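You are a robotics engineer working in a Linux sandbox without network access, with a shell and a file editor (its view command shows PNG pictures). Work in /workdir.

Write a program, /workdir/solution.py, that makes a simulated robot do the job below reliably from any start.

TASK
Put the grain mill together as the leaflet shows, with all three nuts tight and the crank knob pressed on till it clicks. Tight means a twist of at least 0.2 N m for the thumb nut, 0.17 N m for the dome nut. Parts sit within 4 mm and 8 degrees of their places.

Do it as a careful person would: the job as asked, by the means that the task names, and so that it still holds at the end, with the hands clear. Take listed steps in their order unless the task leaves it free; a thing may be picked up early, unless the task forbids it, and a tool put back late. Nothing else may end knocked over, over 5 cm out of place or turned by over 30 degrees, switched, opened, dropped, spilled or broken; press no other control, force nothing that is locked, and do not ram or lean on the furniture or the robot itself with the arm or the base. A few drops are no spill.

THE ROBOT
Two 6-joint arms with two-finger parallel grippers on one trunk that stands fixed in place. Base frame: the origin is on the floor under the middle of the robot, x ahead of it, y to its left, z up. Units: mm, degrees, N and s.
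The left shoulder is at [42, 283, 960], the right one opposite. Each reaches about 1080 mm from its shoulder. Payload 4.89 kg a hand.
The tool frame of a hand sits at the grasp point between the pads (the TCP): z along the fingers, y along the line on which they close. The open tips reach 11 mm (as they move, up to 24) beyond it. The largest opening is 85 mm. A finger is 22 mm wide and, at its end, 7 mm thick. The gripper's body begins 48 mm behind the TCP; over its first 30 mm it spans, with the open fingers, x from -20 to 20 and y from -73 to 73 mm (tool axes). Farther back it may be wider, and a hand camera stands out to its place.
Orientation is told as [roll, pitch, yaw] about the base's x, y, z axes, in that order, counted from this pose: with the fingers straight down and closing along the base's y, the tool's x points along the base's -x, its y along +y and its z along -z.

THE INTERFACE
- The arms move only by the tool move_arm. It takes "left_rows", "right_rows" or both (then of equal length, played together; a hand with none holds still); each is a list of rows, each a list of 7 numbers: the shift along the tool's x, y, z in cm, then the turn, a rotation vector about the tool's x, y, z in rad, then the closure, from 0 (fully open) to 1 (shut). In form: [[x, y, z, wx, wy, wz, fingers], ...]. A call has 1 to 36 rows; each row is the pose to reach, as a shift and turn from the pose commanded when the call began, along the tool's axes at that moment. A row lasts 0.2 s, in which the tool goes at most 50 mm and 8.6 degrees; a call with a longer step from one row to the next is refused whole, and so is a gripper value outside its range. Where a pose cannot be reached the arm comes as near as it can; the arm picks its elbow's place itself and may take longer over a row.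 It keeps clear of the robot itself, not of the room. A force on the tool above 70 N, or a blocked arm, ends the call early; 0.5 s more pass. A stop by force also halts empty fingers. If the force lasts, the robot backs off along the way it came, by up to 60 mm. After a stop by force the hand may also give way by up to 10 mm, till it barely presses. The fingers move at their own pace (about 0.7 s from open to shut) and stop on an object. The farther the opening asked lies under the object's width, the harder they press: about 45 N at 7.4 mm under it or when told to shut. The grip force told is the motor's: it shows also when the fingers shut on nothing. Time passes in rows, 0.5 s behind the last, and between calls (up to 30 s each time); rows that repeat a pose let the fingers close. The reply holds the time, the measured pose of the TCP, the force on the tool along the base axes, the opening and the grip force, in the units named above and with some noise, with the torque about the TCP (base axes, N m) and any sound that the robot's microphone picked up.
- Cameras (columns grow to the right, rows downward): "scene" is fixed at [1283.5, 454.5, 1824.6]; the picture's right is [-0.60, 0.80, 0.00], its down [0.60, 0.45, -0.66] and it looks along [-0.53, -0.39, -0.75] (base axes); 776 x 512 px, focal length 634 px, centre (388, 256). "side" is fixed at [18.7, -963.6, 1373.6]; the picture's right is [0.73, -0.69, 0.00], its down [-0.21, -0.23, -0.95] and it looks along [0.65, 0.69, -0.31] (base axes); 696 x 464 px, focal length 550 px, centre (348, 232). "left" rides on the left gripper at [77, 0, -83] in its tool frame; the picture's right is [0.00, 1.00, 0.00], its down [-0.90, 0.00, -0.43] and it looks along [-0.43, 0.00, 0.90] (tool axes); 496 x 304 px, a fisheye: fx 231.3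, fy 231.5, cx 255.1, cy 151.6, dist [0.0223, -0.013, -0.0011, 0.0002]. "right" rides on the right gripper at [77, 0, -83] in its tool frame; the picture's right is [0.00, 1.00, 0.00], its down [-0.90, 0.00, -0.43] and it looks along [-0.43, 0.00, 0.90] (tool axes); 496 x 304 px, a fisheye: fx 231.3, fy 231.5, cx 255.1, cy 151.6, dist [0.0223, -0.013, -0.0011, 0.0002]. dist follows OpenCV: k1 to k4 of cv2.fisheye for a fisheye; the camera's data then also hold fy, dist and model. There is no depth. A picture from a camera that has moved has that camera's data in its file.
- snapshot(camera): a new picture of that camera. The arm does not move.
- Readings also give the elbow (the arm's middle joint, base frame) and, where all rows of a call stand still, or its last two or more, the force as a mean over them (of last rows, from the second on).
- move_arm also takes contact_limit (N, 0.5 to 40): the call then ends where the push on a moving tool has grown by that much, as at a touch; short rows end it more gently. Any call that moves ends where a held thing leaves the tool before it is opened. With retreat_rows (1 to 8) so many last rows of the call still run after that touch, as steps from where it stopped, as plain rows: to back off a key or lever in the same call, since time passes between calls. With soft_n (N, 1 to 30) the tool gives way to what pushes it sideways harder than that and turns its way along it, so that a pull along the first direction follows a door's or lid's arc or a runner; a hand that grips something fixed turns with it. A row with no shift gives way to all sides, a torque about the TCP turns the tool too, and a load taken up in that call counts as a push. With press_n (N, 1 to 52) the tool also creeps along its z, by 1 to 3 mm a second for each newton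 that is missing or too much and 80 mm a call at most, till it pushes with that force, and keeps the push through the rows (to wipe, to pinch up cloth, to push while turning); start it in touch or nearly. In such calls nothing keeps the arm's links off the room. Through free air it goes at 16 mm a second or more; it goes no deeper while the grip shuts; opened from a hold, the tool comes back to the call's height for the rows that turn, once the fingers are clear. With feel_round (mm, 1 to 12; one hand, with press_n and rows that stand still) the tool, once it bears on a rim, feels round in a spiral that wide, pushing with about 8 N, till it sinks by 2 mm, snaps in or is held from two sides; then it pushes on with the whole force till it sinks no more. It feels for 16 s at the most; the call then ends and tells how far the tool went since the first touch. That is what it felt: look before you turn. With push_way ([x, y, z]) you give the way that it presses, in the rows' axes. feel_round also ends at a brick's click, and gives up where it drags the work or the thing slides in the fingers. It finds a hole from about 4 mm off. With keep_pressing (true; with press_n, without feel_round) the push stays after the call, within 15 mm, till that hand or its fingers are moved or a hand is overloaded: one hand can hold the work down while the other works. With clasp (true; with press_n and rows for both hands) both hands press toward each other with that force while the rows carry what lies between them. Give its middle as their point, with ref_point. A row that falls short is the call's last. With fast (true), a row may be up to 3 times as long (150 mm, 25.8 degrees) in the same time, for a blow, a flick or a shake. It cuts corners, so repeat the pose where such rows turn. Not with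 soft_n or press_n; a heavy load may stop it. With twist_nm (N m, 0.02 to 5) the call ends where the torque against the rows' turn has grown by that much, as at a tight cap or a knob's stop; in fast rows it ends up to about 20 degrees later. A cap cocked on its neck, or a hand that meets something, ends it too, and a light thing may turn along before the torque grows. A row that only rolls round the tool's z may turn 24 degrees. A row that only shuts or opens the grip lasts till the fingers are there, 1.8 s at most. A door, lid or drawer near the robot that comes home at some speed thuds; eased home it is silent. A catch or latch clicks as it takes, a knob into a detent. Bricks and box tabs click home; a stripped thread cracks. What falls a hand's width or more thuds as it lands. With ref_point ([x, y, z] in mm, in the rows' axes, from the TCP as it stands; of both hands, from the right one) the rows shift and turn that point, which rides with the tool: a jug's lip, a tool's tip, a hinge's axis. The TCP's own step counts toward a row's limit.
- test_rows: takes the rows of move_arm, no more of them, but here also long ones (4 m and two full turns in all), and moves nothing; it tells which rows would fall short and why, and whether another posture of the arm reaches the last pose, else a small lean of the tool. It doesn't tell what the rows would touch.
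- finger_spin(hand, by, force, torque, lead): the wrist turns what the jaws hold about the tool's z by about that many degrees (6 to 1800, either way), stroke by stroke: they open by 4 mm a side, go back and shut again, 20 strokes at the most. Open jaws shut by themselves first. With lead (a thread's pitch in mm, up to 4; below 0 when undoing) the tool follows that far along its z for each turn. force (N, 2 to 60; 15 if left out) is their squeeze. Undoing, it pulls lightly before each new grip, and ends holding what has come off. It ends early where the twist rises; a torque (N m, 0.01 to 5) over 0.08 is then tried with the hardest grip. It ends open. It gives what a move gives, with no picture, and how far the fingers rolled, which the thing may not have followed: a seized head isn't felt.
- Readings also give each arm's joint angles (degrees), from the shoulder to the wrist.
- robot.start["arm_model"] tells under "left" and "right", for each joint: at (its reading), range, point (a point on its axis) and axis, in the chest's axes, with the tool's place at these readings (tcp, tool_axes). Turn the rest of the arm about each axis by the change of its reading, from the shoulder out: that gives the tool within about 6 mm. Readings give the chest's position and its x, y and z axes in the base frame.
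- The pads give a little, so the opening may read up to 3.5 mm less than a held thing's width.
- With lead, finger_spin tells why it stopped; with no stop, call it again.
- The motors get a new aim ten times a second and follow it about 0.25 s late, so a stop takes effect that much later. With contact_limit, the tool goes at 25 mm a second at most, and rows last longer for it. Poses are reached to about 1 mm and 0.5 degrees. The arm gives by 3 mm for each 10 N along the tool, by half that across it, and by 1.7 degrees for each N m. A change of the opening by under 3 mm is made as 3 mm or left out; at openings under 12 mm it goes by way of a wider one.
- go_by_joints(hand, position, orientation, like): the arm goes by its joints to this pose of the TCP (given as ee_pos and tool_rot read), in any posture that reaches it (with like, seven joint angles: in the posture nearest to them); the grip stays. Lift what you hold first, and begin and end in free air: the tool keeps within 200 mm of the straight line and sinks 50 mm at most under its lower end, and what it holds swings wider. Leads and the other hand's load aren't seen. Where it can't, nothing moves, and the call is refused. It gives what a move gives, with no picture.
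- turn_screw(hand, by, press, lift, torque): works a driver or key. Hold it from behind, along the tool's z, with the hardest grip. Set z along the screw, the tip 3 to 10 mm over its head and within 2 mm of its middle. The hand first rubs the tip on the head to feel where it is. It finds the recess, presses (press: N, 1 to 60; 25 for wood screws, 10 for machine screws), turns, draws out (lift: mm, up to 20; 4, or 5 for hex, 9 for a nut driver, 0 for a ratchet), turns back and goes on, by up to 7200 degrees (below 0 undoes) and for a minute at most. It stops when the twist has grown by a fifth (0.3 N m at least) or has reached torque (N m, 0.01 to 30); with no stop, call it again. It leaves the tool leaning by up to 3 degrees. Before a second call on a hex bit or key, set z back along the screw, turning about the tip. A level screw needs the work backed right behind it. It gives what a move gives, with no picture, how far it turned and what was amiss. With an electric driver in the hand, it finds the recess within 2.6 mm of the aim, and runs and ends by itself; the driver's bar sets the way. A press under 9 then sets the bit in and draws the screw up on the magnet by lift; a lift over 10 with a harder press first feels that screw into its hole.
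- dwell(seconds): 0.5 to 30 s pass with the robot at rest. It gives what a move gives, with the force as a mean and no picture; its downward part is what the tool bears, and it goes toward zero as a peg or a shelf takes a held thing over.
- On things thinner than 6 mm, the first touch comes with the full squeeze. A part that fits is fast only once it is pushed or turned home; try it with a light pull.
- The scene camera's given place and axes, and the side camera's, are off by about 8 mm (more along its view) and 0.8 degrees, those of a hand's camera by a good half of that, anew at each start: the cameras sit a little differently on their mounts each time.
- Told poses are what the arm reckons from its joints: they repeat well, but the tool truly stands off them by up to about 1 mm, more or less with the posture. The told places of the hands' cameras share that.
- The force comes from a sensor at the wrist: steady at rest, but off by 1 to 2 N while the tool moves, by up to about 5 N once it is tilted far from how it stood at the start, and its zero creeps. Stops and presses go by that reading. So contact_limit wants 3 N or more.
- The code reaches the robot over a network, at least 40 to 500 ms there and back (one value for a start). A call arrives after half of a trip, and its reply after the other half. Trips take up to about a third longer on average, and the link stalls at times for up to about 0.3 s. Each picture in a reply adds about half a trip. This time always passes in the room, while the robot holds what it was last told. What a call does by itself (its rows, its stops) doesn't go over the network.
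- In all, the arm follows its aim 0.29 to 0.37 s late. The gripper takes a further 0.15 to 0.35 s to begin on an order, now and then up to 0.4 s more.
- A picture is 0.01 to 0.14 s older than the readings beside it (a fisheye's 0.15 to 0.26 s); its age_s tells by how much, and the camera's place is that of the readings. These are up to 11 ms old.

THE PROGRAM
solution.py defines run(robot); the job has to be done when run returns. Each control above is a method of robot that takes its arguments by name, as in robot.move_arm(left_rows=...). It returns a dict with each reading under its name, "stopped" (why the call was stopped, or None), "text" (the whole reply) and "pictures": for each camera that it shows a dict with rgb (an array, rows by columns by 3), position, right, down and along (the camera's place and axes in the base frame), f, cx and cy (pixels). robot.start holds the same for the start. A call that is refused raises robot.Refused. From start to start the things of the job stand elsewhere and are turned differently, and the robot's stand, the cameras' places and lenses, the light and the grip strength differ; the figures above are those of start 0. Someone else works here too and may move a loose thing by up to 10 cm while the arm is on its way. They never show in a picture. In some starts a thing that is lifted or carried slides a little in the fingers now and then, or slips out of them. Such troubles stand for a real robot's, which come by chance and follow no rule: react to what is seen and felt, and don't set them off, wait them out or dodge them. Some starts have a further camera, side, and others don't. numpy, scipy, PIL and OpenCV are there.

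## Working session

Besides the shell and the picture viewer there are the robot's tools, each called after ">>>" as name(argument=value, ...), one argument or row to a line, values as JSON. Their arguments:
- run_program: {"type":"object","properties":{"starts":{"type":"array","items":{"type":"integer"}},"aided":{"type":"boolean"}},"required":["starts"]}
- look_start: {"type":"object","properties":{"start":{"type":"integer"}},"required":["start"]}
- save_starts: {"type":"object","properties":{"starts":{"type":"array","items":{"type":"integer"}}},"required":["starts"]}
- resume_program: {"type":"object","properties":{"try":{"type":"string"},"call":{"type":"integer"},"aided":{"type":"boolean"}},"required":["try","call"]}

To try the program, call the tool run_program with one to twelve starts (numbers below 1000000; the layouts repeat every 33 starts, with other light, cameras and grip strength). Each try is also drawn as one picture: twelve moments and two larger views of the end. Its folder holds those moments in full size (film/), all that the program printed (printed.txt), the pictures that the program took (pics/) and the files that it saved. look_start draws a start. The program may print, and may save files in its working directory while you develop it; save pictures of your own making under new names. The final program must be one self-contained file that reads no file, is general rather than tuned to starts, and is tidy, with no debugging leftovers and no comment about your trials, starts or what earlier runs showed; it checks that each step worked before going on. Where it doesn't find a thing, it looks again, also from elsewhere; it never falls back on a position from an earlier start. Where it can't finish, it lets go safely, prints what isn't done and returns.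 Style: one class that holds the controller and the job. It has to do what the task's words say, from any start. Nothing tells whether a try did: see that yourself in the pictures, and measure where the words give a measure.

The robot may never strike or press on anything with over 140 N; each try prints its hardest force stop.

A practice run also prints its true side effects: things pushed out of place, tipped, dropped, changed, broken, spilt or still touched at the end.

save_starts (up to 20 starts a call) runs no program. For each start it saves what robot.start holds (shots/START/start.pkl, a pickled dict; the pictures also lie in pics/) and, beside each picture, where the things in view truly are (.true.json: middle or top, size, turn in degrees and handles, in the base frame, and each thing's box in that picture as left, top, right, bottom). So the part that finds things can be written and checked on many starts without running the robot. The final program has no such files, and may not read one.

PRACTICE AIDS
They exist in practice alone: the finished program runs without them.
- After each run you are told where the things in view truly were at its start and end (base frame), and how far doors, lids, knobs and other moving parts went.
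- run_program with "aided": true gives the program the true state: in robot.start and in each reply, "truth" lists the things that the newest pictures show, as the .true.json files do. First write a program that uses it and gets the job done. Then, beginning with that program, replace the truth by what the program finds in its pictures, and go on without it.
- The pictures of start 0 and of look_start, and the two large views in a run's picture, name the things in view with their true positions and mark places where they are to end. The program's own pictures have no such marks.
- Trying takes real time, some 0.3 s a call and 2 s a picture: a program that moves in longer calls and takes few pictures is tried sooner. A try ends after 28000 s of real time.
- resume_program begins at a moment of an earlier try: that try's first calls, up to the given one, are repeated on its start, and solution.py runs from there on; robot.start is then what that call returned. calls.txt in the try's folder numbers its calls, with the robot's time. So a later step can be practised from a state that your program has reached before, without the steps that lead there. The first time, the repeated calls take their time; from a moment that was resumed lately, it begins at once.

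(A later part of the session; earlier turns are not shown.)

```bash
cd /workdir; cat src/f_look.py
```

```text
    # ------------------------------------------------------------ looking

    def snapshot(self, hand):
        picture = self.robot.snapshot(camera=hand)["pictures"][hand]
        return new_view(picture, compose(told_eye(picture), inverse(self.told_mount[hand])), self.opening(hand))

    def look(self, hand):
        """Takes a view; what the hand holds is measured in it and then left out of it."""
        view, hold = develop(self.snapshot(hand), self.mount[hand]), self.held[hand]
        if hold:
            self.gauge(hold, [(view, self.mount[hand])])
            blank_out(view.clear, view, hold.part.shape, compose(view.tool, hold.pose))
        return view

    def gauge(self, hold, sights):
        """Measures how a part lies in the fingers: about as it was, unless it has clearly slid."""
        shape = hold.part.shape
        hold.pose = fit(shape, hold.pose, sights, (1.5, 0.5, 1.5, 1.5, 4, 1.5))
        hold.score = edge_score(shape, hold.pose, sights)
        slid = []
        for x, z, angle in product((-4, 0, 4), (-2, 2, 6), (-12, 0, 12)):
            start = compose((vec(x, 0, z), rot_y(angle)), hold.pose)
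            pose = fit(shape, start, sights, (4, 0.5, 4, 1.5, 10, 1.5), spreads=(4, 2.5, 1.5, 1, 1))
            slid.append(Record(pose=pose, score=edge_score(shape, pose, sights)))
        best = max(slid, key=lambda found: found.score)
        if best.score > 1.15 * hold.score + 0.03:
            hold.pose, hold.score = best.pose, best.score

    def view_pose(self, hand, target, distance, earlier=(), without=(), toward=None):
        """A free pose near the present one that shows the target from a side not seen earlier, or from a given one."""
        spins, leans, extra = [a.ravel() for a in np.meshgrid(np.arange(-180, 180, 15), (0, -20, 20, -35), (0, 40, 90, 150))]
        matrices = rot_z(spins) @ rot_y(leans) @ DOWN
        sights = matrices @ SIGHT
        eyes = target - (distance + extra[:, None]) * sights
        poses = eyes - matrices @ EYE[0], matrices
        centres, radii = hand_balls(hand, poses, self.tool_balls(hand))
        reach = np.minimum(reach_margin(hand, poses), reach_margin(hand, raised(poses, 30)))
        free = (reach > 5) & (lift_needed(self.blocks(), centres, radii + 16) <= 0)
        line = target - sights[:, None] * np.arange(30, 200, 8)[:, None]
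        screened = (gaps(self.blocks(without), line, 6) < 0).sum(1) > 1
        rolls = arm_posture(hand, poses).roll - arm_posture(hand, self.aim[hand]).roll
        cost = extra / 20 + abs(leans) / 15 + abs(rolls) / 45 + 8 * screened
        for view in earlier:
            cost += np.maximum(35 - angle_between(sights, target - view.eye[0]), 0) / 4
        if toward is not None:
            cost += angle_between(sights, toward) / 2
        for k in np.argsort(cost):
            if free[k] and self.route(hand, (poses[0][k], matrices[k])) is not None:
                return poses[0][k], matrices[k]
        return None

    def inspect(self, hand, targets, distance, earlier=(), **options):
        """Takes a view of each target, every one from another side."""
        views = []
        self.park(OTHER[hand])
        for target in targets:
            pose = self.view_pose(hand, target, distance, [*earlier, *views][-3:], **options)
            if pose is not None:
                self.travel({hand: pose}, rest=3)
                views.append(self.look(hand))
        return views

    # ------------------------------------------------------------ finding things

    def scene(self, without=()):
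        """What a loose thing may rest on, and what may hide it."""
        def blocks_of(names):
            return [each for name in names if name not in without and self.parts[name].pose is not None
                    for each in part_blocks(self.parts[name].kind, self.parts[name].pose)]

        mill = ["body"] + [name for name in ("bed stone", "runner stone") if self.parts[name].seat is not None]
        fixed = [each for name, pose in self.fixtures.items() if "board" in name for each in part_blocks(FIXTURES[name], pose)]
        return Record(ground=np.array([COUNTER_BLOCK] + fixed + blocks_of(mill)),
                      screens=np.array([COUNTER_BLOCK] + blocks_of(["body", "tray", "casing", "hopper"])))

    def find(self, name, spots, views):
        """The pose of the one thing of this name round the spots."""
        fits = search(LOOKS[name], spots, views, self.scene([name]))
        if not fits or fits[0].score < 0.15:
            raise Trouble(f"the {name} was not found")
        return fits[0].pose

    def identify(self, names, zone, views):
        """Finds loose parts in a zone, the surest first, as each one found makes the rest easier."""
        for least in (0.42, 0.32, 0):
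            missing = [self.parts[name] for name in names if self.parts[name].pose is None]
            if not missing:
                return
            scene, fits = self.scene(), {}
            known = np.array([COUNTER_BLOCK] + [each for part in self.parts.values() if part.pose is not None
                                                for each in part_blocks(part.kind, part.pose)])
            for part in missing:
                if id(part.look) not in fits:
                    found = search(part.look, sweep(part.look, zone, views, scene, 5), views, scene)
                    fits[id(part.look)] = [each for each in found if gaps(known, each.centre, 0) > 1]
            for name, found in assign({part.name: fits[id(part.look)] for part in missing}).items():
                part = self.parts[name]
                if found.score > max(least, part.look.least):
                    part.pose = found.pose
                    account_for(views, part.shape, part.pose)

    def survey(self):
        """Flies both cameras over the work place, which also shows how they sit on the hands."""
        taken = {hand: [] for hand in SIDE}
        for stop in SURVEY:
            goals = {hand: (vec(x, y, SURVEY_HEIGHT), rot_z(yaw) @ DOWN) for hand, (x, y, yaw) in stop.items()}
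            if self.mount:
                self.travel(goals, rest=3)
            else:
                self.glide(goals, 42, rest=3)
            for hand in SIDE:
                taken[hand].append(self.snapshot(hand))
        self.mount = self.mount or {hand: calibrate(taken[hand]) for hand in SIDE}
        return [develop(view, self.mount[hand]) for hand in SIDE for view in taken[hand]]

    def take_stock(self):
        """Finds the body, the boards, what stands round them, and the parts."""
        views = self.survey()
        self.body.pose = self.find("body", sweep(LOOKS["body"], WORK_PLACE, views, self.scene(), 3), views)
        beside = self.body.pose[0][:2] + [[-80, -310], [80, -150]]
        board = self.find("small board", sweep(LOOKS["small board"], beside, views, self.scene(), 3), views)
        for name, fixture in FIXTURES.items():
            self.fixtures[name] = self.find(name, [board[0] + fixture.place + SHAPES[name].centre], views)
        self.parts["spindle"].pose = self.spindle_in_block(views)
        self.sort_out(views)

    def spindle_in_block(self, views):
        board = self.fixtures["long board"]
        return self.find("spindle", [point_of(board, (60, -55, 96))], views)[0], board[1]

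    def sort_out(self, views):
        """Finds the parts whose places are not known, on and round the two boards."""
        small, long = self.fixtures["small board"], self.fixtures["long board"]
        self.discount(views)
        self.identify(BIG_PARTS, long[0][:2] + [[-130, -280], [130, 300]], views)
        zone = small[0][:2] + [[-130, -190], [150, 170]]
        self.identify(LONG_PARTS, zone, views)
        if any(self.parts[name].pose is None for name in LONG_PARTS + SMALL_PARTS):
            near = self.inspect("right", carried(small, vec(-60, 10, 18, -60, -70, 18, 80, -70, 18, 80, 10, 18).reshape(4, 3)), 190)
            self.discount(near)
            self.identify(LONG_PARTS + SMALL_PARTS, zone, views + near)

    def discount(self, views):
        """Leaves what is known out of the search in these views."""
        for name in ("sponge", "leaflet"):
            account_for(views, SHAPES[name], self.fixtures[name])
        for part in self.parts.values():
            if part.pose is not None:
                account_for(views, part.shape, part.pose)

    def hunt(self, part, last, attempt):
        """Looks for a part that is not where it was: round its last place, then everywhere."""
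        part.pose = None
        if last is not None and attempt < 2:
            hand, middle = nearer_hand(last), np.append(last[:2], MAT + 15)
            ring = middle + circle(60, 0, 3 + attempt)
            views = self.inspect(hand, ring, 240 + 40 * attempt, part.views)
            self.discount(views)
            self.identify([part.name], middle[:2] + np.array([[-1, -1], [1, 1]]) * (130 + 90 * attempt), views)
            return
        for name in BIG_PARTS + LONG_PARTS + SMALL_PARTS:
            if self.parts[name].seat is None:
                self.parts[name].pose = None
        views = self.survey()
        self.sort_out(views)
        self.identify([part.name], self.fixtures["small board"][0][:2] + [[-130, -280], [300, 950]], views)

    def confirm(self, part, hand):
        """Measures a loose part from two sides; tells whether it is where it was thought to be."""
        centre = point_of(part.pose, part.shape.centre)
        part.views = self.inspect(hand, [centre] * 2, 125 + 0.8 * part.shape.size, part.views, without=[part.name])
        scene = self.scene([part.name])
        fits = search(part.look, [centre], part.views, scene, part.look.reach + 8)
        if not fits or fits[0].score < part.look.least:
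            return False
        kind = PART_KINDS[part.name]
        for rival in [rival for group in LOOKALIKES if kind in group for rival in group if rival != kind]:
            if search(LOOKS[rival], [fits[0].centre], part.views, scene)[0].score > 1.3 * fits[0].score:
                return False
        part.pose = self.keyed(part, fits[0].pose)
        return True

    def keyed(self, part, pose):
        """The spindle's squares are too small to see; they lie as the block holds them."""
        return (pose[0], self.fixtures["long board"][1]) if part.name == "spindle" else pose

    def locate(self, part, hand=None):
        """Makes sure of a loose part's pose, searching for it where it has gone."""
        last = None
        for attempt in range(4):
            if part.pose is not None:
                last = part.pose[0]
                if self.confirm(part, hand if hand and not attempt else nearer_hand(last)):
                    return
            if attempt < 3:
                self.hunt(part, last, attempt)
        raise Trouble(f"the {part.name} was not found")

    # ------------------------------------------------------------ measuring the mill

    def set_mill(self, pose):
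        self.body.pose = pose
        for part in self.parts.values():
            if part.seat is not None:
                part.pose = compose(pose, part.seat)

    def measure(self, part, views, slack, focus=None, spread=3):
        """Fits a part of the mill among the others; gives its pose and how well it shows there."""
        others = [(other.shape, compose(inverse(part.pose), other.pose)) for other in self.parts.values()
                  if other is not part and (other is self.body or other.seat is not None)]
        shape, sights = amid(part.shape, others, focus), sights_of(views)
        pose = fit(shape, part.pose, sights, slack, spreads=(spread, 2.5, 2, 1.5, 1, 1))
        return Record(pose=pose, score=edge_score(shape, pose, sights))

    def measure_mill(self, views):
        found = max((self.measure(self.body, views, (4, 4, 1.5, 0.25, 0.25, 3), spread=spread) for spread in (3, 6)),
                    key=lambda found: found.score)
        if found.score < 0.15:
            raise Trouble("the mill is not where it was")
        self.set_mill(found.pose)

    def measure_seat(self, step, views):
        """The pose of a step's seat, going by what shows round its mouth."""
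        self.measure_mill(views)
        found = self.measure(self.parts[step.on], views, (1.2, 1.2, 0.5, 0.05, 0.05, 0.05), (step.mouth, step.around))
        return compose(found.pose, step.seat)

    def find_front(self):
        """The body looks the same from both sides when seen from above, so its opening is looked into."""
        sides = sorted((compose(self.body.pose, placed(yaw=yaw)) for yaw in (0, 180)), key=lambda pose: -pose[1][:, 1] @ (1, 0.3, 0))
        for pose in sides * 2:
            face = point_of(pose, (0, -75, 45))
            views = self.inspect(nearer_hand(face - 100 * pose[1][:, 1]), [face], 230, toward=pose[1][:, 1] - UP)
            ratio = views and angle_between(-pose[1][:, 1], views[0].eye[0] - face) < 58 and darkness(views[0], pose)
            if ratio:
                self.set_mill(pose if ratio < 0.52 else compose(pose, placed(yaw=180)))
                self.measure_mill(views)
                return
        raise Trouble("the body's opening was not seen")
```

```bash
cd /workdir; cat src/c_see.py src/c_shape.py
```

```text
# ---------------------------------------------------------------- the hand cameras
# A camera's frame has x to the picture's right, y down and z along its view.

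EYE = (vec(77, 0, -83), turn((0, -25.46, 0)) @ rot_z(90))
SIGHT = vec(-0.37, 0, 0.929)
PAD_STRIP = vec(11, 46.7, -26.5)
SURVEY_HEIGHT = COUNTER + 250
WORK_PLACE = np.array([[580.0, -220], [830, 180]])
SURVEY = [{"right": (620, -330, 0), "left": (640, 130, 0)}, {"right": (720, -330, -60), "left": (720, 160, -60)},
          {"right": (770, -210, 0), "left": (780, 330, 0)}, {"right": (690, -190, 60), "left": (690, 360, 60)},
          {"right": (620, -90, 0), "left": (620, 470, 0)}, {"right": (710, -30, -60), "left": (720, 560, -60)}]


def told_eye(picture):
    axes = np.column_stack([picture["right"], picture["down"], picture["along"]])
    return vec(*picture["position"]), Rotation.from_matrix(axes).as_matrix()


def new_view(picture, tool, opening):
    lens = Record(focal=vec(picture["f"], picture["fy"]), centre=vec(picture["cx"], picture["cy"]),
                  bend=np.append(picture["dist"][::-1], 1))
    return Record(rgb=np.asarray(picture["rgb"], np.float32), lens=lens, tool=tool, opening=opening)


def seen_from(eye, points):
    return (points - eye[0]) @ eye[1]


def to_pixels(lens, eye, points):
    local = seen_from(eye, points)
    aside = np.hypot(local[..., 0], local[..., 1]) + 1e-9
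    angle = np.arctan2(aside, local[..., 2])
    bent = np.where(angle < 1.4, angle * np.polyval(lens.bend, angle ** 2), 9)
    return local[..., :2] * (bent / aside)[..., None] * lens.focal + lens.centre


def sample(image, pixels, mode=cv2.INTER_LINEAR):
    """The image's values at a table of pixel places; zero outside it."""
    return cv2.remap(image, pixels.astype(np.float32), None, mode)


def blur(image, sigma):
    return cv2.GaussianBlur(image, (0, 0), sigma)


def clear_of(view, mount, balls, margin=1.0):
    """Marks the pixels that are not covered by these balls of the tool frame."""
    mask = np.zeros(view.rgb.shape[:2], np.uint8)
    mask[2:-2, 2:-2] = 1
    balls = balls[seen_from(mount, balls[:, :3])[:, 2] > 25]
    radii = view.lens.focal[0] * (balls[:, 3] + margin) / np.linalg.norm(balls[:, :3] - mount[0], axis=1)
    for centre, radius in zip(to_pixels(view.lens, mount, balls[:, :3]), radii):
        cv2.circle(mask, tuple(np.rint(centre).astype(int).tolist()), int(radius + 1), 0, -1)
    return mask


def half_height(profile, peak, step):
    """Where a ridge of the profile has fallen halfway, on one side of its peak."""
    flank = profile[peak::step][:25]
    middle = (flank[0] + flank[8:].min()) / 2
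    k = max(int((flank < middle).argmax()), 1)
    return peak + step * (k - (middle - flank[k]) / max(flank[k - 1] - flank[k], 1e-6))


def pad_marks(views, mount):
    """Rays to the bright sides of the open pads, each with the tool axis and value it has to meet."""
    grey = np.median([view.rgb.mean(2) for view in views], 0).astype(np.float32)
    strip = np.zeros((160, 45), np.float32)
    strip[15:, 10:35] = 1
    marks = []
    for side in (-1, 1):
        def place(row, column):
            return np.stack([PAD_STRIP[0] + 0 * row, side * (28 + column / 5), row / 5 - 44], -1)

        flat = sample(grey, to_pixels(views[0].lens, mount, place(*np.mgrid[:340, :200])), cv2.INTER_CUBIC)
        match = cv2.matchTemplate(flat[10:, 10:-10], strip, cv2.TM_CCOEFF_NORMED)
        row, column = np.array(np.unravel_index(match.argmax(), match.shape)) + (25, 32)
        for at in (row + 25, row + 110):
            profile = flat[at - 15:at + 15].mean(0)
            middle = (half_height(profile, column, 1) + half_height(profile, column, -1)) / 2
            marks.append((seen_from(mount, place(at, middle)), 1, side * PAD_STRIP[1]))
        end = half_height(flat[:, column - 4:column + 5].mean(1), row + 10, -1)
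        marks.append((seen_from(mount, place(end, column)), 2, PAD_STRIP[2]))
    return marks


def speckle_pairs(views, mount, level, reach):
    """Spots of the counter found in two views each: both views' numbers and both rays."""
    grid = np.stack([*np.mgrid[480.0:1060, -600:900], np.full((580, 1500), level)], -1)
    eyes, plans, pairs = [compose(view.tool, mount) for view in views], [], []
    for view, eye in zip(views, eyes):
        pixels = to_pixels(view.lens, eye, grid)
        flat = sample(np.sqrt(view.rgb.mean(2)), pixels, cv2.INTER_CUBIC)
        clear = sample(clear_of(view, mount, gripper_balls(view.opening), 3), pixels, cv2.INTER_NEAREST)
        clear[np.linalg.norm((grid - eye[0])[..., :2], axis=-1) > 1.3 * (eye[0][2] - level)] = 0
        plans.append((blur(flat, 1) - blur(flat, 4), cv2.erode(clear, np.ones((29, 29))) > 0))
    for i, j in zip(*np.triu_indices(len(views), 1)):
        for u, v in np.argwhere((plans[i][1] & plans[j][1])[32:-32:16, 32:-32:16]) * 16 + 32:
            wide = 12 + reach
            match = cv2.matchTemplate(plans[j][0][u - wide:u + wide + 1, v - wide:v + wide + 1],
                                      plans[i][0][u - 12:u + 13, v - 12:v + 13], cv2.TM_CCOEFF_NORMED)
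            k, m = np.unravel_index(match.argmax(), match.shape)
            if match[k, m] < 0.75 or min(k, m) == 0 or max(k, m) == 2 * reach:
                continue
            before, after = match[[k - 1, k], [m, m - 1]], match[[k + 1, k], [m, m + 1]]
            bend = 2 * match[k, m] - before - after
            if bend.min() > 0.04:
                shift = np.append(vec(k, m) - reach + (after - before) / 2 / bend, 0)
                pairs.append((i, j, seen_from(eyes[i], grid[u, v]), seen_from(eyes[j], grid[u, v] + shift)))
    return pairs


def calibrate(views):
    """Where the camera truly sits on its hand: its own pads and the counter's speckle have to fit."""
    places, axes = np.array([view.tool[0] for view in views]), np.array([view.tool[1] for view in views])

    def mount_of(guess):
        return compose(EYE, (guess[:3], turn(guess[3:6])))

    def errors(guess, marks, pairs, spread):
        position, matrix = mount = mount_of(guess)
        rays = [(matrix @ ray, axis, value) for ray, axis, value in marks]
        pads = [5 * ((position + ray * (PAD_STRIP[0] - position[0]) / ray[0])[axis] - value) for ray, axis, value in rays]
        rest = np.append(pads, guess / [3, 3, 6, 0.45, 0.45, 0.45, 1])
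        if not pairs:
            return rest
        hits = []
        for index, rays in ((pairs[0], pairs[2]), (pairs[1], pairs[3])):
            origins, matrices = compose((places[index], axes[index]), mount)
            rays = apply(matrices, rays)
            hits.append(origins + rays * ((COUNTER + guess[6] - origins[:, 2]) / rays[:, 2])[:, None])
        gap = (hits[0] - hits[1])[:, :2]
        couple = pairs[0] * len(views) + pairs[1]
        weight = np.minimum(1, 25 / np.bincount(couple)[couple]) / (1 + (gap ** 2).sum(1) / spread ** 2)
        return np.append(rest, gap * np.sqrt(weight)[:, None])

    guess = least_squares(errors, np.zeros(7), args=(pad_marks(views, EYE), None, 0)).x
    marks = pad_marks(views, mount_of(guess))
    for reach, spreads in ((9, (4, 2, 1)), (3, (1,))):
        pairs = [np.array(column) for column in zip(*speckle_pairs(views, mount_of(guess), COUNTER + guess[6], reach))]
        for spread in spreads:
            guess = least_squares(errors, guess, args=(marks, pairs, spread), max_nfev=15).x
    return mount_of(guess)


# ---------------------------------------------------------------- how things look
# A shape is made of turned pieces and convex slabs. It is sampled into edge points
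# (place, direction, outward side) and skin points (place, outward side) with their paints.

HERE = (np.zeros(3), np.eye(3))


def turned(paint, *profile, at=(0, 0, 0), tip=(0, 0, 0), lines=()):
    """A solid of revolution; the profile's (r, z) corners run outward, up and back in."""
    return Record(paint=paint, profile=np.array(profile, float), frame=(vec(*at), turn(tip)), lines=lines)


def slab(paint, low, high, corner=0.0, lean=0.0):
    """A box, its upright edges rounded by corner and leaned about y."""
    low, high = vec(*low), vec(*high)
    half, arc = (high - low)[:2] / 2 - corner, np.linspace(0, 90, 4) if corner else [0]
    signs = (1, 1), (-1, 1), (-1, -1), (1, -1)
    outline = np.array([(low + high)[:2] / 2 + half * sign + rot_z(90 * k + angle)[:2, 0] * corner
                        for k, sign in enumerate(signs) for angle in arc])
    outline = outline[np.linalg.norm(outline - np.roll(outline, 1, 0), axis=1) > 0.01]
    sides = unit(np.cross(np.pad(np.roll(outline, -1, 0) - outline, ((0, 0), (0, 1))), UP))
    return Record(paint=paint, profile=None, outline=outline, low=low[2], high=high[2], sharp=not corner,
                  frame=(np.zeros(3), rot_y(lean)), normals=np.vstack([sides, UP, -UP]),
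                  offsets=np.append((sides[:, :2] * outline).sum(1), [high[2], -low[2]]))


def spaced(start, end, step):
    count = max(round(np.linalg.norm(end - start) / step), 1)
    return start + np.outer((np.arange(count) + 0.5) / count, end - start)


def edge_line(start, end, outward, step):
    points = spaced(start, end, step)
    return np.stack(np.broadcast_arrays(points, unit(end - start), unit(outward)), 1)


def edge_ring(radius, height, outward, step, at=(0, 0)):
    spokes = circle(1, 0, max(int(6.3 * radius / step), 8))
    return np.stack([radius * spokes + vec(*at, height), np.cross(UP, spokes), outward[0] * spokes + outward[1] * UP], 1)


def edge_square(half, height, step, at=(0, 0)):
    corners = circle(half * 2 ** 0.5, height, 4) @ rot_z(45) + vec(*at, 0)
    return np.vstack([edge_line(corners[k - 1], corners[k], UP, step) for k in range(4)])


def sample_turned(piece, step):
    starts, ends = piece.profile, np.roll(piece.profile, -1, 0)
    normals = unit((ends - starts)[:, ::-1] * [1, -1])
    piece.cones = starts, ends - starts, normals
    edges = [edge_ring(radius, height, (1, 0), step) for radius, height in piece.lines]
    skin, flanks = [], []
    for start, end, before, normal in zip(starts, ends, np.roll(normals, 1, 0), normals):
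        if start[0] and before @ normal < 0.8:
            edges.append(edge_ring(*start, unit(before + normal), step))
        if start[0] or end[0]:
            skin += [edge_ring(*spot, normal, 1.6 * step)[:, ::2] for spot in spaced(start, end, 1.6 * step)]
            flanks += [(*spot, *normal) for spot in spaced(start, end, step) if normal[0] > 0.2]
    piece.flanks = np.array(flanks)
    return np.vstack(edges), np.vstack(skin)


def sample_slab(piece, step):
    edges, skin = [], []
    corners = np.pad(piece.outline, ((0, 0), (0, 1)))
    low, high = piece.low * UP, piece.high * UP
    for start, end, before, normal in zip(corners, np.roll(corners, -1, 0), np.roll(piece.normals[:-2], 1, 0), piece.normals):
        edges += [edge_line(start + low, end + low, normal - UP, step), edge_line(start + high, end + high, normal + UP, step)]
        if piece.sharp:
            edges.append(edge_line(start + low, start + high, before + normal, step))
    first, last = corners.min(0), corners.max(0)
    for row in spaced(first, vec(first[0], last[1], 0), 2 * step):
        end = vec(last[0], row[1], 0)
        skin += [edge_line(row + level, end + level, side, 2 * step)[:, ::2] for level, side in ((high, UP), (low, -UP))]
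    return np.vstack(edges), np.vstack(skin)


def new_shape(step, *pieces, marks=(), centre=None):
    slabs = [piece for piece in pieces if piece.profile is None]

    def buried(points):
        inside = np.zeros(len(points), bool)
        for piece in slabs:
            inside |= (seen_from(piece.frame, points) @ piece.normals.T < piece.offsets).all(-1)
        return inside

    edges, skin, paints = list(marks), [], []
    for piece in pieces:
        lines, spots = (sample_slab if piece.profile is None else sample_turned)(piece, step)
        lines, spots = lines @ piece.frame[1].T, spots @ piece.frame[1].T
        lines[:, 0] += piece.frame[0]
        spots[:, 0] += piece.frame[0]
        spots = spots[~buried(spots[:, 0] + 0.3 * spots[:, 1])]
        if piece.profile is None:
            across = 0.3 * np.cross(lines[:, 1], lines[:, 2])
            lines = lines[~(buried(lines[:, 0] + across) | buried(lines[:, 0] - across))]
        edges.append(lines)
        skin.append(spots)
        piece.rim = lines[:, 0]
        paints += [piece.paint] * len(spots)
    edges, skin = np.vstack(edges), np.vstack(skin)
    cloud = np.vstack([edges[:, 0], skin[:, 0]])
    return Record(edges=edges, skin=skin, paints=np.array(paints), cloud=cloud, pieces=pieces, screens=pieces, focus=None,
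                  centre=vec(*centre) if centre else (cloud.min(0) + cloud.max(0)) / 2, size=np.ptp(cloud, axis=0).max())


def amid(shape, others, focus=None):
    """A shape that others (shape, pose in its frame) partly hide; a focus (point, radius) limits what counts of it."""
    screens = [Record(**{**vars(piece), "frame": compose(pose, piece.frame)}) for other, pose in others for piece in other.pieces]
    return Record(**{**vars(shape), "screens": [*shape.pieces, *screens], "focus": focus})


def hidden(shape, points, eyes):
    """Which points are screened off; a row of points for each eye, all in the shape's frame."""
    covered = np.zeros(points.shape[:2], bool)
    ways = eyes[:, None] - points
    for piece in (piece for piece in shape.screens if piece.profile is None):
        height = seen_from(piece.frame, points) @ piece.normals.T - piece.offsets
        rate = ways @ piece.frame[1] @ piece.normals.T + 1e-9
        covered |= np.where(rate < 0, -height / rate, 0).max(-1) < np.where(rate > 0, -height / rate, 1).min(-1)
    for piece in (piece for piece in shape.screens if piece.profile is not None):
        (x, y, z), (dx, dy, dz) = (np.moveaxis(a, -1, 0)[..., None]
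                                   for a in (seen_from(piece.frame, points), unit(ways) @ piece.frame[1]))
        (r0, z0), (run, rise), (out, up) = (a.T for a in piece.cones)
        level = out * r0 + up * (z0 - z)
        a = out ** 2 * (dx * dx + dy * dy) - (up * dz) ** 2 + 1e-12
        b = out ** 2 * (x * dx + y * dy) + level * up * dz
        root = np.sqrt(np.maximum(b * b - a * (out ** 2 * (x * x + y * y) - level ** 2), 0))
        for far in ((-b - root) / a, (-b + root) / a):
            r, h = np.sqrt((x + far * dx) ** 2 + (y + far * dy) ** 2) - r0, z + far * dz - z0
            along = (r * run + h * rise) / (run ** 2 + rise ** 2)
            covered |= ((far > 0) & (abs(along - 0.5) <= 0.5) & (abs(r * out + h * up) < 0.02)).any(-1)
    return covered


def outline(shape, eyes):
    """Edge and silhouette points for each eye (in the shape's frame): places, directions, whether they show."""
    edges = [np.broadcast_to(shape.edges, (len(eyes),) + shape.edges.shape)]
    real = [np.ones(edges[0].shape[:2], bool)]
    for piece in (piece for piece in shape.pieces if piece.profile is not None):
        x, y, z = seen_from(piece.frame, eyes).T[..., None]
        radius, height, out, up = piece.flanks.T
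        cosine = (radius - up / out * (z - height)) / (np.hypot(x, y) + 1e-6)
        for sign in (-1, 1):
            angle = np.arctan2(y, x) + sign * np.arccos(np.clip(cosine, -1, 1))
            spokes = np.stack([np.cos(angle), np.sin(angle), 0 * angle], -1)
            flank = np.stack([radius[:, None] * spokes + np.outer(height, UP), np.outer(out, UP) - up[:, None] * spokes,
                              out[:, None] * spokes + np.outer(up, UP)], 2) @ piece.frame[1].T
            flank[:, :, 0] += piece.frame[0]
            edges.append(flank)
            real.append(abs(cosine) < 0.95)
    points, directions, outward = np.moveaxis(np.concatenate(edges, 1), 2, 0)
    shown = np.concatenate(real, 1) & (abs((unit(eyes[:, None] - points) * directions).sum(-1)) < 0.96)
    if shape.focus:
        shown &= np.linalg.norm(points - shape.focus[0], axis=-1) < shape.focus[1]
    return points, directions, shown & ~hidden(shape, points + 0.3 * outward, eyes)


def tube(paint, inner, outer, height, **options):
    return turned(paint, (inner, 0), (outer, 0), (outer, height), (inner, height), **options)


def post(x):
    return tube("steel", 0, 4, 122, at=(x, 0, 75))


SHAPES = {
    "body": new_shape(8, slab("wood", (-75, -75, 54), (75, 75, 75)), slab("wood", (-75, -75, 0), (75, 75, 10)),
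                      slab("wood", (-75, -75, 10), (-50, 75, 54)), slab("wood", (50, -75, 10), (75, 75, 54)),
                      slab("wood", (-50, 55, 10), (50, 75, 54)), post(-POST), post(POST),
                      marks=[edge_ring(4.5, 75, (0, 1), 3)]),
    "bed stone": new_shape(4, tube("grey stone", 12.7, 35, 19.8)),
    "spring": new_shape(2, tube("steel", 9, 11.6, 20, lines=[(11.6, z) for z in np.arange(2.3, 18, 2.2)])),
    "runner stone": new_shape(4, tube("pale stone", 0, 35.1, 22), marks=[edge_square(5.25, 22, 2), edge_ring(12, 22, (0, 1), 4)]),
    "spindle": new_shape(4, turned("steel", (0, 0), (5, 0), (5, 163), (3.3, 163), (3.3, 177), (0, 177))),
    "feed cone": new_shape(2, turned("black", (5, 0), (14.8, 0), (14.8, 7), (9.1, 21.8), (5, 21.8))),
    "casing": new_shape(5, tube("wood", 39.8, 50, 50)),
    "hopper": new_shape(5, turned("steel", (20, 0), (39, 0), (39, 7), (50, 7), (50, 11), (26, 11), (54, 40), (54.3, 57),
                                  (51.5, 57), (52, 42), (19.7, 8))),
    "bridge": new_shape(4, slab("red", (-75, -12.9, 0), (75, 12.9, 10), 12.9),
                        marks=[edge_ring(r, 10, (0, 1), 2.5, (x, 0)) for x, r in ((-POST, 4.2), (0, 8), (POST, 4.2))]),
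    "thumb nut": new_shape(2, turned("brass", (4, 0), (7, 0), (7, 4.3), (12.7, 4.3), (12.7, 14.7), (4, 14.7))),
    "bushing": new_shape(2, turned("copper", (5.3, 0), (7.7, 0), (7.7, 9), (11.8, 9), (11.8, 18.7), (5.3, 18.7))),
    "collar": new_shape(2, tube("white", 5, 10.1, 19.7)),
    "crank": new_shape(4, slab("red", (-56, -11, 0), (56, 11, 8), 11), tube("steel", 0, 4, 22, at=(45, 0, 8)),
                       marks=[edge_square(3.5, 8, 2, (-45, 0))]),
    "dome nut": new_shape(2, turned("steel", (3, 0), (11.8, 0), (11.8, 14), (10.5, 17.3), (7, 19.8), (3, 20.8), (0, 21), (0, 12),
                                    lines=[(11.8, 13.2)])),
    "knob": new_shape(2.5, turned("wood", (4, 0), (10.5, 0), (10.5, 24), (14, 28), (15, 34), (14.5, 40), (11, 47), (0, 47),
                                  (0, 22), (4, 22))),
    "tray": new_shape(7, slab("wood", (-55.5, -56.5, 0), (55.5, -47.5, 46)), slab("wood", (-48, -47.5, 0), (48, 76.8, 4)),
                      slab("wood", (-48, -47.5, 4), (-43, 76.8, 40)), slab("wood", (43, -47.5, 4), (48, 76.8, 40)),
                      slab("wood", (-43, 71.2, 4), (43, 76.8, 40)), slab("wood", (-43, -47.5, 4), (43, -42, 40)),
                      tube("brass", 0, 8, 20, at=(0, -56.5, 23), tip=(90, 0, 0))),
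    "small board": new_shape(12, slab("felt", (-100, -115, 0), (100, 115, 8), 12)),
    "long board": new_shape(14, slab("felt", (-100, -230, 0), (100, 230, 8), 12), slab("wood", (45, -70, 8), (75, -40, 38))),
    "scale": new_shape(10, slab("black", (0, -82, 3), (215, 82, 18), 15), slab("white", (10, -30, 18), (35, 30, 18.5)),
                       centre=(30, 0, 18)),
    "sponge": new_shape(6, slab("brass", (-47, -32, 0), (47, 32, 24), 8), slab("green", (-47, -32, 24), (47, 32, 32), 8)),
    "leaflet": new_shape(14, slab("white", (3, -428, 2), (314, 0, 3), lean=-57), centre=(15, -20, 30)),
}
```

```bash
cd /workdir; cat src/d_fit.py src/d_search.py
```

```text
# ---------------------------------------------------------------- fitting shapes to views

PROBES = np.arange(-10, 11) / 2
FAINT = 0.35


def edge_matches(shape, pose, view, eye, spread):
    """For each edge point that shows: its place, its normal per pixel, the picture's edge's offset and strength."""
    points, directions, shown = outline(shape, seen_from(pose, eye[0])[None])
    points, directions = carried(pose, points[shown]), directions[shown] @ pose[1].T
    whole = len(points)
    if whole:
        clear = sample(view.clear, to_pixels(view.lens, eye, points)[None], cv2.INTER_NEAREST)[0] > 0
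        points, directions = points[clear], directions[clear]
    if len(points) < 4:
        return None
    rays = points - eye[0]
    pixel = np.linalg.norm(rays, axis=1, keepdims=True) / view.lens.focal[0]
    normals = unit(np.cross(rays, directions))
    probes = points[:, None] + (normals * pixel)[:, None] * PROBES[:, None] * max(spread / 2, 1)
    along = (unit(np.cross(normals, rays)) * pixel)[:, None]
    before, middle, after = (sample(view.shade, to_pixels(view.lens, eye, probes + k * along), cv2.INTER_CUBIC)
                             for k in (-1, 0, 1))
    colours = (before + middle + after) / 3
    slope = np.linalg.norm(colours[:, 2:] - colours[:, :-2], axis=-1)
    drift = np.linalg.norm(after - before, axis=-1)[:, 2:-2] / 2
    left, peak, right = slope[:, :-2], slope[:, 1:-1], slope[:, 2:]
    offsets = (PROBES[2:-2] + (right - left) / 4 / np.maximum(2 * peak - left - right, 1e-6)) * max(spread / 2, 1)
    strength = np.where((peak >= left) & (peak > right), peak ** 2 / (peak ** 2 + 3 * drift ** 2 + FAINT ** 2), 0)
    best = (strength * peak ** 0.3 * np.exp(-0.5 * (offsets / spread) ** 2)).argmax(1)[:, None]
    offsets, strength = (np.take_along_axis(a, best, 1)[:, 0] for a in (offsets, strength))
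    return Record(points=points, normals=normals / pixel, offsets=np.where(strength > 0, offsets, 0), strength=strength,
                  share=len(points) / whole)


def hover_height(shape, pose, ground):
    """How far a shape floats over the ground's blocks; below zero, how far it is sunk into them."""
    aside, above = block_offsets(ground, carried(pose, shape.cloud))
    return np.clip(0, above[aside < 1.5].min(), above[aside < -1.5].min())


def fit(shape, pose, sights, slack, anchor=None, ground=None, spreads=(2.5, 2, 1.5, 1, 1)):
    """Moves a shape till its edges lie on those of the views, given as pairs (view, eye).

    Slack tells how far (3 shifts, 3 turns) the pose may stray from the anchor, or from resting on the ground."""
    anchor = anchor or pose
    centre, matrix = pose[0] + pose[1] @ shape.centre, pose[1]
    home = anchor[0] + anchor[1] @ shape.centre
    stiffness = np.diag(1 / vec(*slack) ** 2)
    for spread in spreads:
        matches = [edge_matches(shape, (centre - matrix @ shape.centre, matrix), view, eye, spread) for view, eye in sights]
        matches = [match for match in matches if match]
        if not matches:
            break
        rows = np.vstack([np.hstack([m.normals, np.radians(np.cross(m.points - centre, m.normals))]) for m in matches])
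        offsets = np.concatenate([m.offsets for m in matches])
        trust = np.concatenate([m.strength * min(1, 50 / len(m.points)) for m in matches]) / 0.4 ** 2
        if ground is not None:
            home[2] = centre[2] - hover_height(shape, (centre - matrix @ shape.centre, matrix), ground)
        pull = stiffness @ np.append(home - centre, turn_of(anchor[1] @ matrix.T))
        step = np.zeros(6)
        for width in (spread, spread / 1.5, spread / 2):
            weighted = rows.T * trust / (1 + ((offsets - rows @ step) / width) ** 2)
            step = np.linalg.solve(weighted @ rows + stiffness, weighted @ offsets + pull)
        centre, matrix = centre + step[:3], turn(step[3:]) @ matrix
    return centre - matrix @ shape.centre, matrix


def edge_score(shape, pose, sights):
    """The share of a shape's edges that the views bear out."""
    matches = [m for m in (edge_matches(shape, pose, view, eye, 1) for view, eye in sights) if m]
    return (sum(m.share * np.mean(m.strength * np.exp(-0.5 * (m.offsets / 0.7) ** 2)) for m in matches)
            / (sum(m.share for m in matches) + 0.1))


# ---------------------------------------------------------------- searching

PAINTS = {
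    "wood": [(240, 213, 168), (217, 182, 126), (190, 143, 90), (140, 95, 55)],
    "grey stone": [(186, 180, 175), (150, 145, 140)],
    "pale stone": [(236, 223, 205), (220, 202, 178)],
    "steel": [(232, 230, 227), (185, 181, 176), (145, 140, 133)],
    "red": [(208, 143, 133), (191, 103, 97), (172, 62, 56), (120, 38, 33)],
    "brass": [(253, 253, 210), (248, 235, 115), (247, 239, 188), (222, 199, 110), (185, 148, 62), (138, 100, 35), (100, 70, 20)],
    "copper": [(241, 216, 175), (221, 175, 119), (193, 129, 80), (150, 85, 48), (98, 46, 19)],
    "black": [(85, 83, 85), (60, 59, 60), (40, 39, 39), (20, 19, 19)],
    "white": [(238, 238, 236), (215, 212, 207), (180, 177, 172)],
    "green": [(110, 150, 105), (84, 131, 87), (55, 95, 55)],
    "felt": [(135, 135, 138), (105, 105, 108), (80, 80, 82)],
    "granite": [(120, 100, 85), (88, 74, 63), (55, 47, 42), (40, 31, 25)],
}


def paint_tables():
    """For each paint, how surely each of 32 x 32 x 32 colours is that paint rather than the ground."""
    def tone(rgb):
        red, green, blue = np.moveaxis(np.log(np.asarray(rgb) + 8.0), -1, 0)
        return np.stack([(red + green + blue) / 0.66, (red - green) / 0.065, (green - blue) / 0.09], -1)

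    cube = tone(np.moveaxis(np.mgrid[4:256:8, 4:256:8, 4:256:8], 0, -1).reshape(-1, 1, 3))
    likely = {paint: ((1 + ((cube - tone(colours)) ** 2).sum(-1) / 6) ** -4).max(1) for paint, colours in PAINTS.items()}
    return {paint: (own / (own + 0.04 + likely["granite"] + likely["felt"] * (paint != "felt"))).astype(np.float32)
            for paint, own in likely.items()}


PAINT_TABLES = paint_tables()


def develop(view, mount, balls=None):
    """Adds the camera's true place and the maps that searching and fitting need to a view."""
    view.eye = compose(view.tool, mount)
    view.clear = clear_of(view, mount, gripper_balls(view.opening) if balls is None else balls)
    view.vacant, view.maps = view.clear.copy(), {}
    view.shade = np.sqrt(view.rgb + 10)
    view.colours = ((blur(view.rgb, 0.6) // 8) @ [1024, 32, 1]).astype(np.int16)
    dy, dx = np.gradient(blur(view.shade, 0.6), axis=(0, 1))
    energy = (dx * dx + dy * dy).sum(-1) + 0.5 ** 2
    view.grain = np.dstack([(dy * dy - dx * dx).sum(-1), -2 * (dx * dy).sum(-1)]) / energy[..., None]
    return view


def paint_map(view, paint):
    if paint not in view.maps:
        view.maps[paint] = PAINT_TABLES[paint][view.colours] * view.vacant
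    return view.maps[paint]


def soft_grain(view, sigma):
    if sigma not in view.maps:
        view.maps[sigma] = blur(view.grain * view.vacant[..., None], sigma) * max(sigma / 1.2, 1)
    return view.maps[sigma]


def lit_skin(shape, matrices, eyes):
    """Which skin points face upward and show, for each turn and eye (in the shape's frame)."""
    points = np.broadcast_to(shape.skin[:, 0] + 0.3 * shape.skin[:, 1], (len(eyes), len(shape.skin), 3))
    return (matrices[:, 2] @ shape.skin[:, 1].T > 0.4) & ~hidden(shape, points, eyes)


def paint_score(shape, pose, sights):
    """How well the shape's upper faces have their paints in the views."""
    total = count = 0
    for view, eye in sights:
        lit = lit_skin(shape, pose[1][None], seen_from(pose, eye[0])[None])[0]
        for paint in set(shape.paints[lit]):
            pixels = to_pixels(view.lens, eye, carried(pose, shape.skin[lit & (shape.paints == paint), 0]))[None]
            clear = sample(view.clear, pixels, cv2.INTER_NEAREST) > 0
            total += PAINT_TABLES[paint][sample(view.colours, pixels, cv2.INTER_NEAREST)[clear]].sum()
            count += clear.sum()
    return total / (count + 1)


def match_score(shape, pose, sights):
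    return edge_score(shape, pose, sights) * (0.3 + 0.7 * paint_score(shape, pose, sights))


def best_sights(views, spot, size, blocks, count=4):
    """The nearest views in which the spot's surroundings show."""
    ring = spot + np.vstack([circle(size / 2, 0, 8), [0, 0, 0]])
    rated = []
    for view in views:
        shown = sample(view.clear, to_pixels(view.lens, view.eye, ring)[None], cv2.INTER_NEAREST).mean()
        distance = np.linalg.norm(view.eye[0] - spot)
        line = spot + np.outer(np.arange(size / 2 + 15, distance, 5), unit(view.eye[0] - spot))
        covered = len(line) and (gaps(blocks, line, 0) < 0).sum() > 2
        if shown > 0.4 and not covered and view.eye[0][2] - spot[2] > 0.45 * distance:
            rated.append((distance / shown, len(rated), view))
    return [(view, view.eye) for _, _, view in sorted(rated)[:count]]


def blank_out(mask, view, shape, pose):
    """Clears what a thing covers from a mask of the view."""
    for piece in shape.pieces:
        pixels = to_pixels(view.lens, view.eye, carried(pose, piece.rim))
        pixels = pixels[np.linalg.norm(pixels - view.lens.centre, axis=1) < 400].astype(np.int32)
        if len(pixels) > 2:
            hull = cv2.convexHull(pixels)
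            cv2.fillConvexPoly(mask, hull, 0)
            cv2.polylines(mask, [hull], True, 0, 4)


def account_for(views, shape, pose):
    """Takes a thing that has been found out of what is left to search in the views."""
    for view in views:
        view.maps = {}
        blank_out(view.vacant, view, shape, pose)


def floors_near(look, spot, scene, reach):
    """What a thing may stand on round a spot: its usual floors, then the tops of the mill."""
    aside = block_offsets(scene.ground, spot)[0]
    return [look.floors] + [[top] for top in sorted(set(scene.ground[aside < reach / 2, -1].round())) if top > COUNTER + 60]


def scan(shape, spot, matrices, floors, sights, reach):
    """The best place round the spot for each turn of the shape as it rests on one of the floors, best first."""
    step = np.clip(shape.size / 20, 2, 6)
    offsets = step * np.arange(-(reach // step), reach // step + 1)
    shifts = np.stack(np.meshgrid(offsets, offsets, vec(*floors) - floors[0]), -1).reshape(-1, 3).astype(np.float32)
    origins = spot - matrices @ shape.centre
    origins[:, 2] = floors[0] - (matrices[:, 2] @ shape.cloud.T).min(1)
    edges, paints = np.zeros((2, len(matrices), len(shifts)))

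    def spread_out(view, eye, points, chosen):
        turns, picks = np.nonzero(chosen & (np.cumsum(chosen, 1) % (chosen.sum(1, keepdims=True) // 50 + 1) == 0))
        places = origins[turns] + apply(matrices[turns], points[turns, picks])
        pixels = to_pixels(view.lens, eye, places)
        slopes = np.stack([to_pixels(view.lens, eye, places + axis) - pixels for axis in np.eye(3)], 1)
        share = turns == np.arange(len(matrices))[:, None]
        table = pixels[:, None].astype(np.float32) + shifts @ slopes.astype(np.float32)
        return turns, picks, slopes, table, (share / (share.sum(1, keepdims=True) + 3)).astype(np.float32)

    for view, eye in sights:
        eyes = apply(np.swapaxes(matrices, 1, 2), eye[0] - origins)
        points, directions, shown = outline(shape, eyes)
        turns, picks, slopes, table, share = spread_out(view, eye, points, shown)
        du, dv = unit(np.einsum("ni,nij->nj", apply(matrices[turns], directions[turns, picks]), slopes)).T
        sigma = 0.45 * step * view.lens.focal[0] / np.linalg.norm(eye[0] - spot)
        grain = sample(soft_grain(view, round(2 * sigma + 0.5) / 2), table)
        edges += (share * (du * du - dv * dv)) @ grain[..., 0] + (share * 2 * du * dv) @ grain[..., 1]
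        points = np.broadcast_to(shape.skin[:, 0], (len(eyes), len(shape.skin), 3))
        turns, picks, slopes, table, share = spread_out(view, eye, points, lit_skin(shape, matrices, eyes))
        for paint in set(shape.paints[picks]):
            own = shape.paints[picks] == paint
            paints += share[:, own] @ sample(paint_map(view, paint), table[own], cv2.INTER_NEAREST)
    scores = edges / len(sights) * (0.3 + 0.7 * paints / len(sights))
    return [(scores[k].max(), (origins[k] + shifts[scores[k].argmax()], matrices[k])) for k in np.argsort(-scores.max(1))]


def leanings(*sets):
    """Turns of a round part: for each tilt, so many directions."""
    return turn(np.vstack([circle(tilt, 0, count) for tilt, count in sets]))


def sweep(look, zone, views, scene, count):
    """The likeliest places of a thing in a zone (low and high corner), from a rough scan of its tiles."""
    reach = np.clip(look.shape.size, 26, 45)
    axes = [spaced(vec(low), vec(high), 1.9 * reach)[:, 0] for low, high in zip(*zone)]
    hits, spots = [], []
    for x, y in np.stack(np.meshgrid(*axes), -1).reshape(-1, 2):
        floors = [np.mean(floors) for floors in floors_near(look, vec(x, y, 0), scene, reach)]
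        spot = vec(x, y, max(floors) + look.shape.centre[2])
        sights = best_sights(views, spot, 1.5 * reach, scene.screens, 3)
        if sights:
            hits += scan(look.shape, spot, look.few_turns, floors, sights, reach)[:3]
    for _, pose in sorted(hits, key=lambda hit: -hit[0]):
        spot = pose[0] + pose[1] @ look.shape.centre
        if all(np.linalg.norm((spot - other)[:2]) > look.reach for other in spots):
            spots.append(spot)
    return spots[:count]


def refit(look, pose, sights, scene, spread=2.0, upright=None):
    """Fits a thing that rests on the ground and scores it; standing upright is a little more likely."""
    shape = look.shape
    upright = slant(pose[1]) < 1 if upright is None else upright
    if upright or not look.tips:
        matrix = rot_z(yaw_of(pose[1]))
        upright, pose = True, (pose[0] + (pose[1] - matrix) @ shape.centre, matrix)
    pose = fit(shape, pose, sights, LEVEL if upright else LOOSE, ground=scene.ground if look.rests else None,
               spreads=(spread, 2.5, 2, 1.5, 1, 1))
    afloat = hover_height(shape, pose, scene.ground) if look.rests else 0
    score = match_score(shape, pose, sights) * (1 if upright else 0.92) * (0.5 + 0.5 / (1 + (afloat / 4) ** 2))
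    return Record(score=score, pose=pose, centre=pose[0] + pose[1] @ shape.centre, sights=sights)


def search(look, spots, views, scene, reach=None):
    """Fits of a thing round the spots, best first."""
    shape, rough = look.shape, []
    for spot in spots:
        sights = best_sights(views, spot, min(shape.size, 120), scene.screens, look.sights)
        if sights:
            floors = np.concatenate(floors_near(look, spot, scene, look.reach))
            found = scan(shape, spot, look.turns, floors, sights[:look.sights - 1], reach or look.reach)
            upright = [hit for hit in found[4:] if slant(hit[1][1]) < 1][:1]
            rough += [(score * (1 - 0.1 * rank), pose, sights) for rank, (score, pose) in enumerate(upright + found[:4])]
    fits = [refit(look, pose, sights, scene, np.clip(shape.size / 35, 2, 5))
            for _, pose, sights in sorted(rough, key=lambda entry: -entry[0])[:15]]
    fits.sort(key=lambda found: -found.score)
    fits += [refit(look, found.pose, found.sights, scene, 2.5, upright) for found in fits[:3] for upright in (False, True)
             if not upright or 1 < slant(found.pose[1]) < 25]
    return sorted(fits, key=lambda found: -found.score)


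def assign(candidates):
    """Gives each named thing one of its fits, no two at one place, so that the scores add up best."""
    places = []
    for found in sorted((found for fits in candidates.values() for found in fits), key=lambda found: -found.score):
        near = [k for k, place in enumerate(places) if np.linalg.norm((place - found.centre)[:2]) < 16]
        found.place = near[0] if near else len(places)
        places += [] if near else [found.centre]
    names = list(candidates)
    best = {(name, found.place): found for name in names for found in candidates[name][::-1]}
    gains = np.array([[max(best[name, k].score - 0.15, 0) ** 1.5 if (name, k) in best else 0 for k in range(len(places) + 1)]
                      for name in names])
    return {names[i]: best[names[i], k] for i, k in zip(*linear_sum_assignment(-gains)) if gains[i, k] > 0}


def new_look(name, turns, few_turns, floors=(COUNTER, MAT), reach=None, rests=True):
    """How to search for a thing: the turns to try closely and roughly, and what it may stand on."""
    shape = SHAPES[name]
    return Record(shape=shape, least=LEAST_SCORES.get(name, 0.25), turns=turns, few_turns=few_turns, floors=floors, rests=rests, tips=slant(turns).max() > 1,
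                  reach=reach or max(shape.size / 5, 8), sights=6 if shape.size > 200 else 4)


def yaws(step, end=360, start=0):
    return rot_z(np.arange(start, end, step))


LEAST_SCORES = {"spring": 0.17, "thumb nut": 0.19, "spindle": 0.15, "dome nut": 0.21}
LEVEL = (10, 10, 0.5, 0.3, 0.3, 10)
LOOSE = (8, 8, 1, 20, 20, 30)
TUMBLED = leanings((0, 1), (15, 6), (28, 10), (45, 12), (68, 12), (90, 24), (112, 12), (180, 1))
FEW_TUMBLED = leanings((0, 1), (30, 5), (90, 8))
TIPPED = leanings((0, 1), (12, 8), (24, 12))
FEW_TIPPED = leanings((0, 1), (15, 4))
LOOKS = {
    "body": new_look("body", yaws(6), yaws(10, 90), [COUNTER]),
    "tray": new_look("tray", np.vstack([yaws(6), yaws(12) @ rot_y(2)]), yaws(10, 180)),
    "bridge": new_look("bridge", np.vstack([yaws(6, 180), yaws(12) @ rot_y(5)]), yaws(10, 180), (COUNTER, MAT, MAT + 10)),
    "crank": new_look("crank", np.vstack([yaws(8) @ tip for tip in turn([(0, 0, 0), (0, 9, 0), (0, -9, 0), (23, 0, 0), (-23, 0, 0)])]),
                      yaws(12, 180), (COUNTER, MAT, MAT + 10)),
    "spindle": new_look("spindle", yaws(360), yaws(360), [MAT], 20, rests=False),
    "knob": new_look("knob", TUMBLED, leanings((0, 1), (85, 12))),
    **{name: new_look(name, TIPPED, FEW_TIPPED) for name in ("bed stone", "runner stone", "casing", "hopper")},
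    **{name: new_look(name, TUMBLED, FEW_TUMBLED)
       for name in ("spring", "feed cone", "thumb nut", "bushing", "collar", "dome nut")},
    **{name: new_look(name, yaws(3, 19, -18), yaws(5, 11, -10), [COUNTER], 40, rests=False) for name in FIXTURES},
}
LOOKALIKES = [("spring", "collar", "dome nut"), ("bed stone", "runner stone"), ("thumb nut", "bushing")]
BIG_PARTS = ("tray", "hopper", "casing", "runner stone", "bed stone")
LONG_PARTS = ("bridge", "crank", "knob")
SMALL_PARTS = ("spring", "feed cone", "first thumb nut", "second thumb nut", "bushing", "collar", "dome nut")


def sights_of(views):
    return [(view, view.eye) for view in views]


def darkness(view, pose):
    """How bright the body's face is where its opening would be, against the band above; None if it does not show."""
    x, z = np.meshgrid(np.arange(-40.0, 41, 4), np.r_[38:51:3, 58:71:3])
    pixels = to_pixels(view.lens, view.eye, carried(pose, np.stack([x, np.full_like(x, -75), z], -1)))
    if sample(view.clear, pixels, cv2.INTER_NEAREST).mean() < 0.95:
        return None
    grey = sample(view.rgb, pixels).mean((1, 2))
    return grey[:5].mean() / grey[5:].mean()
```

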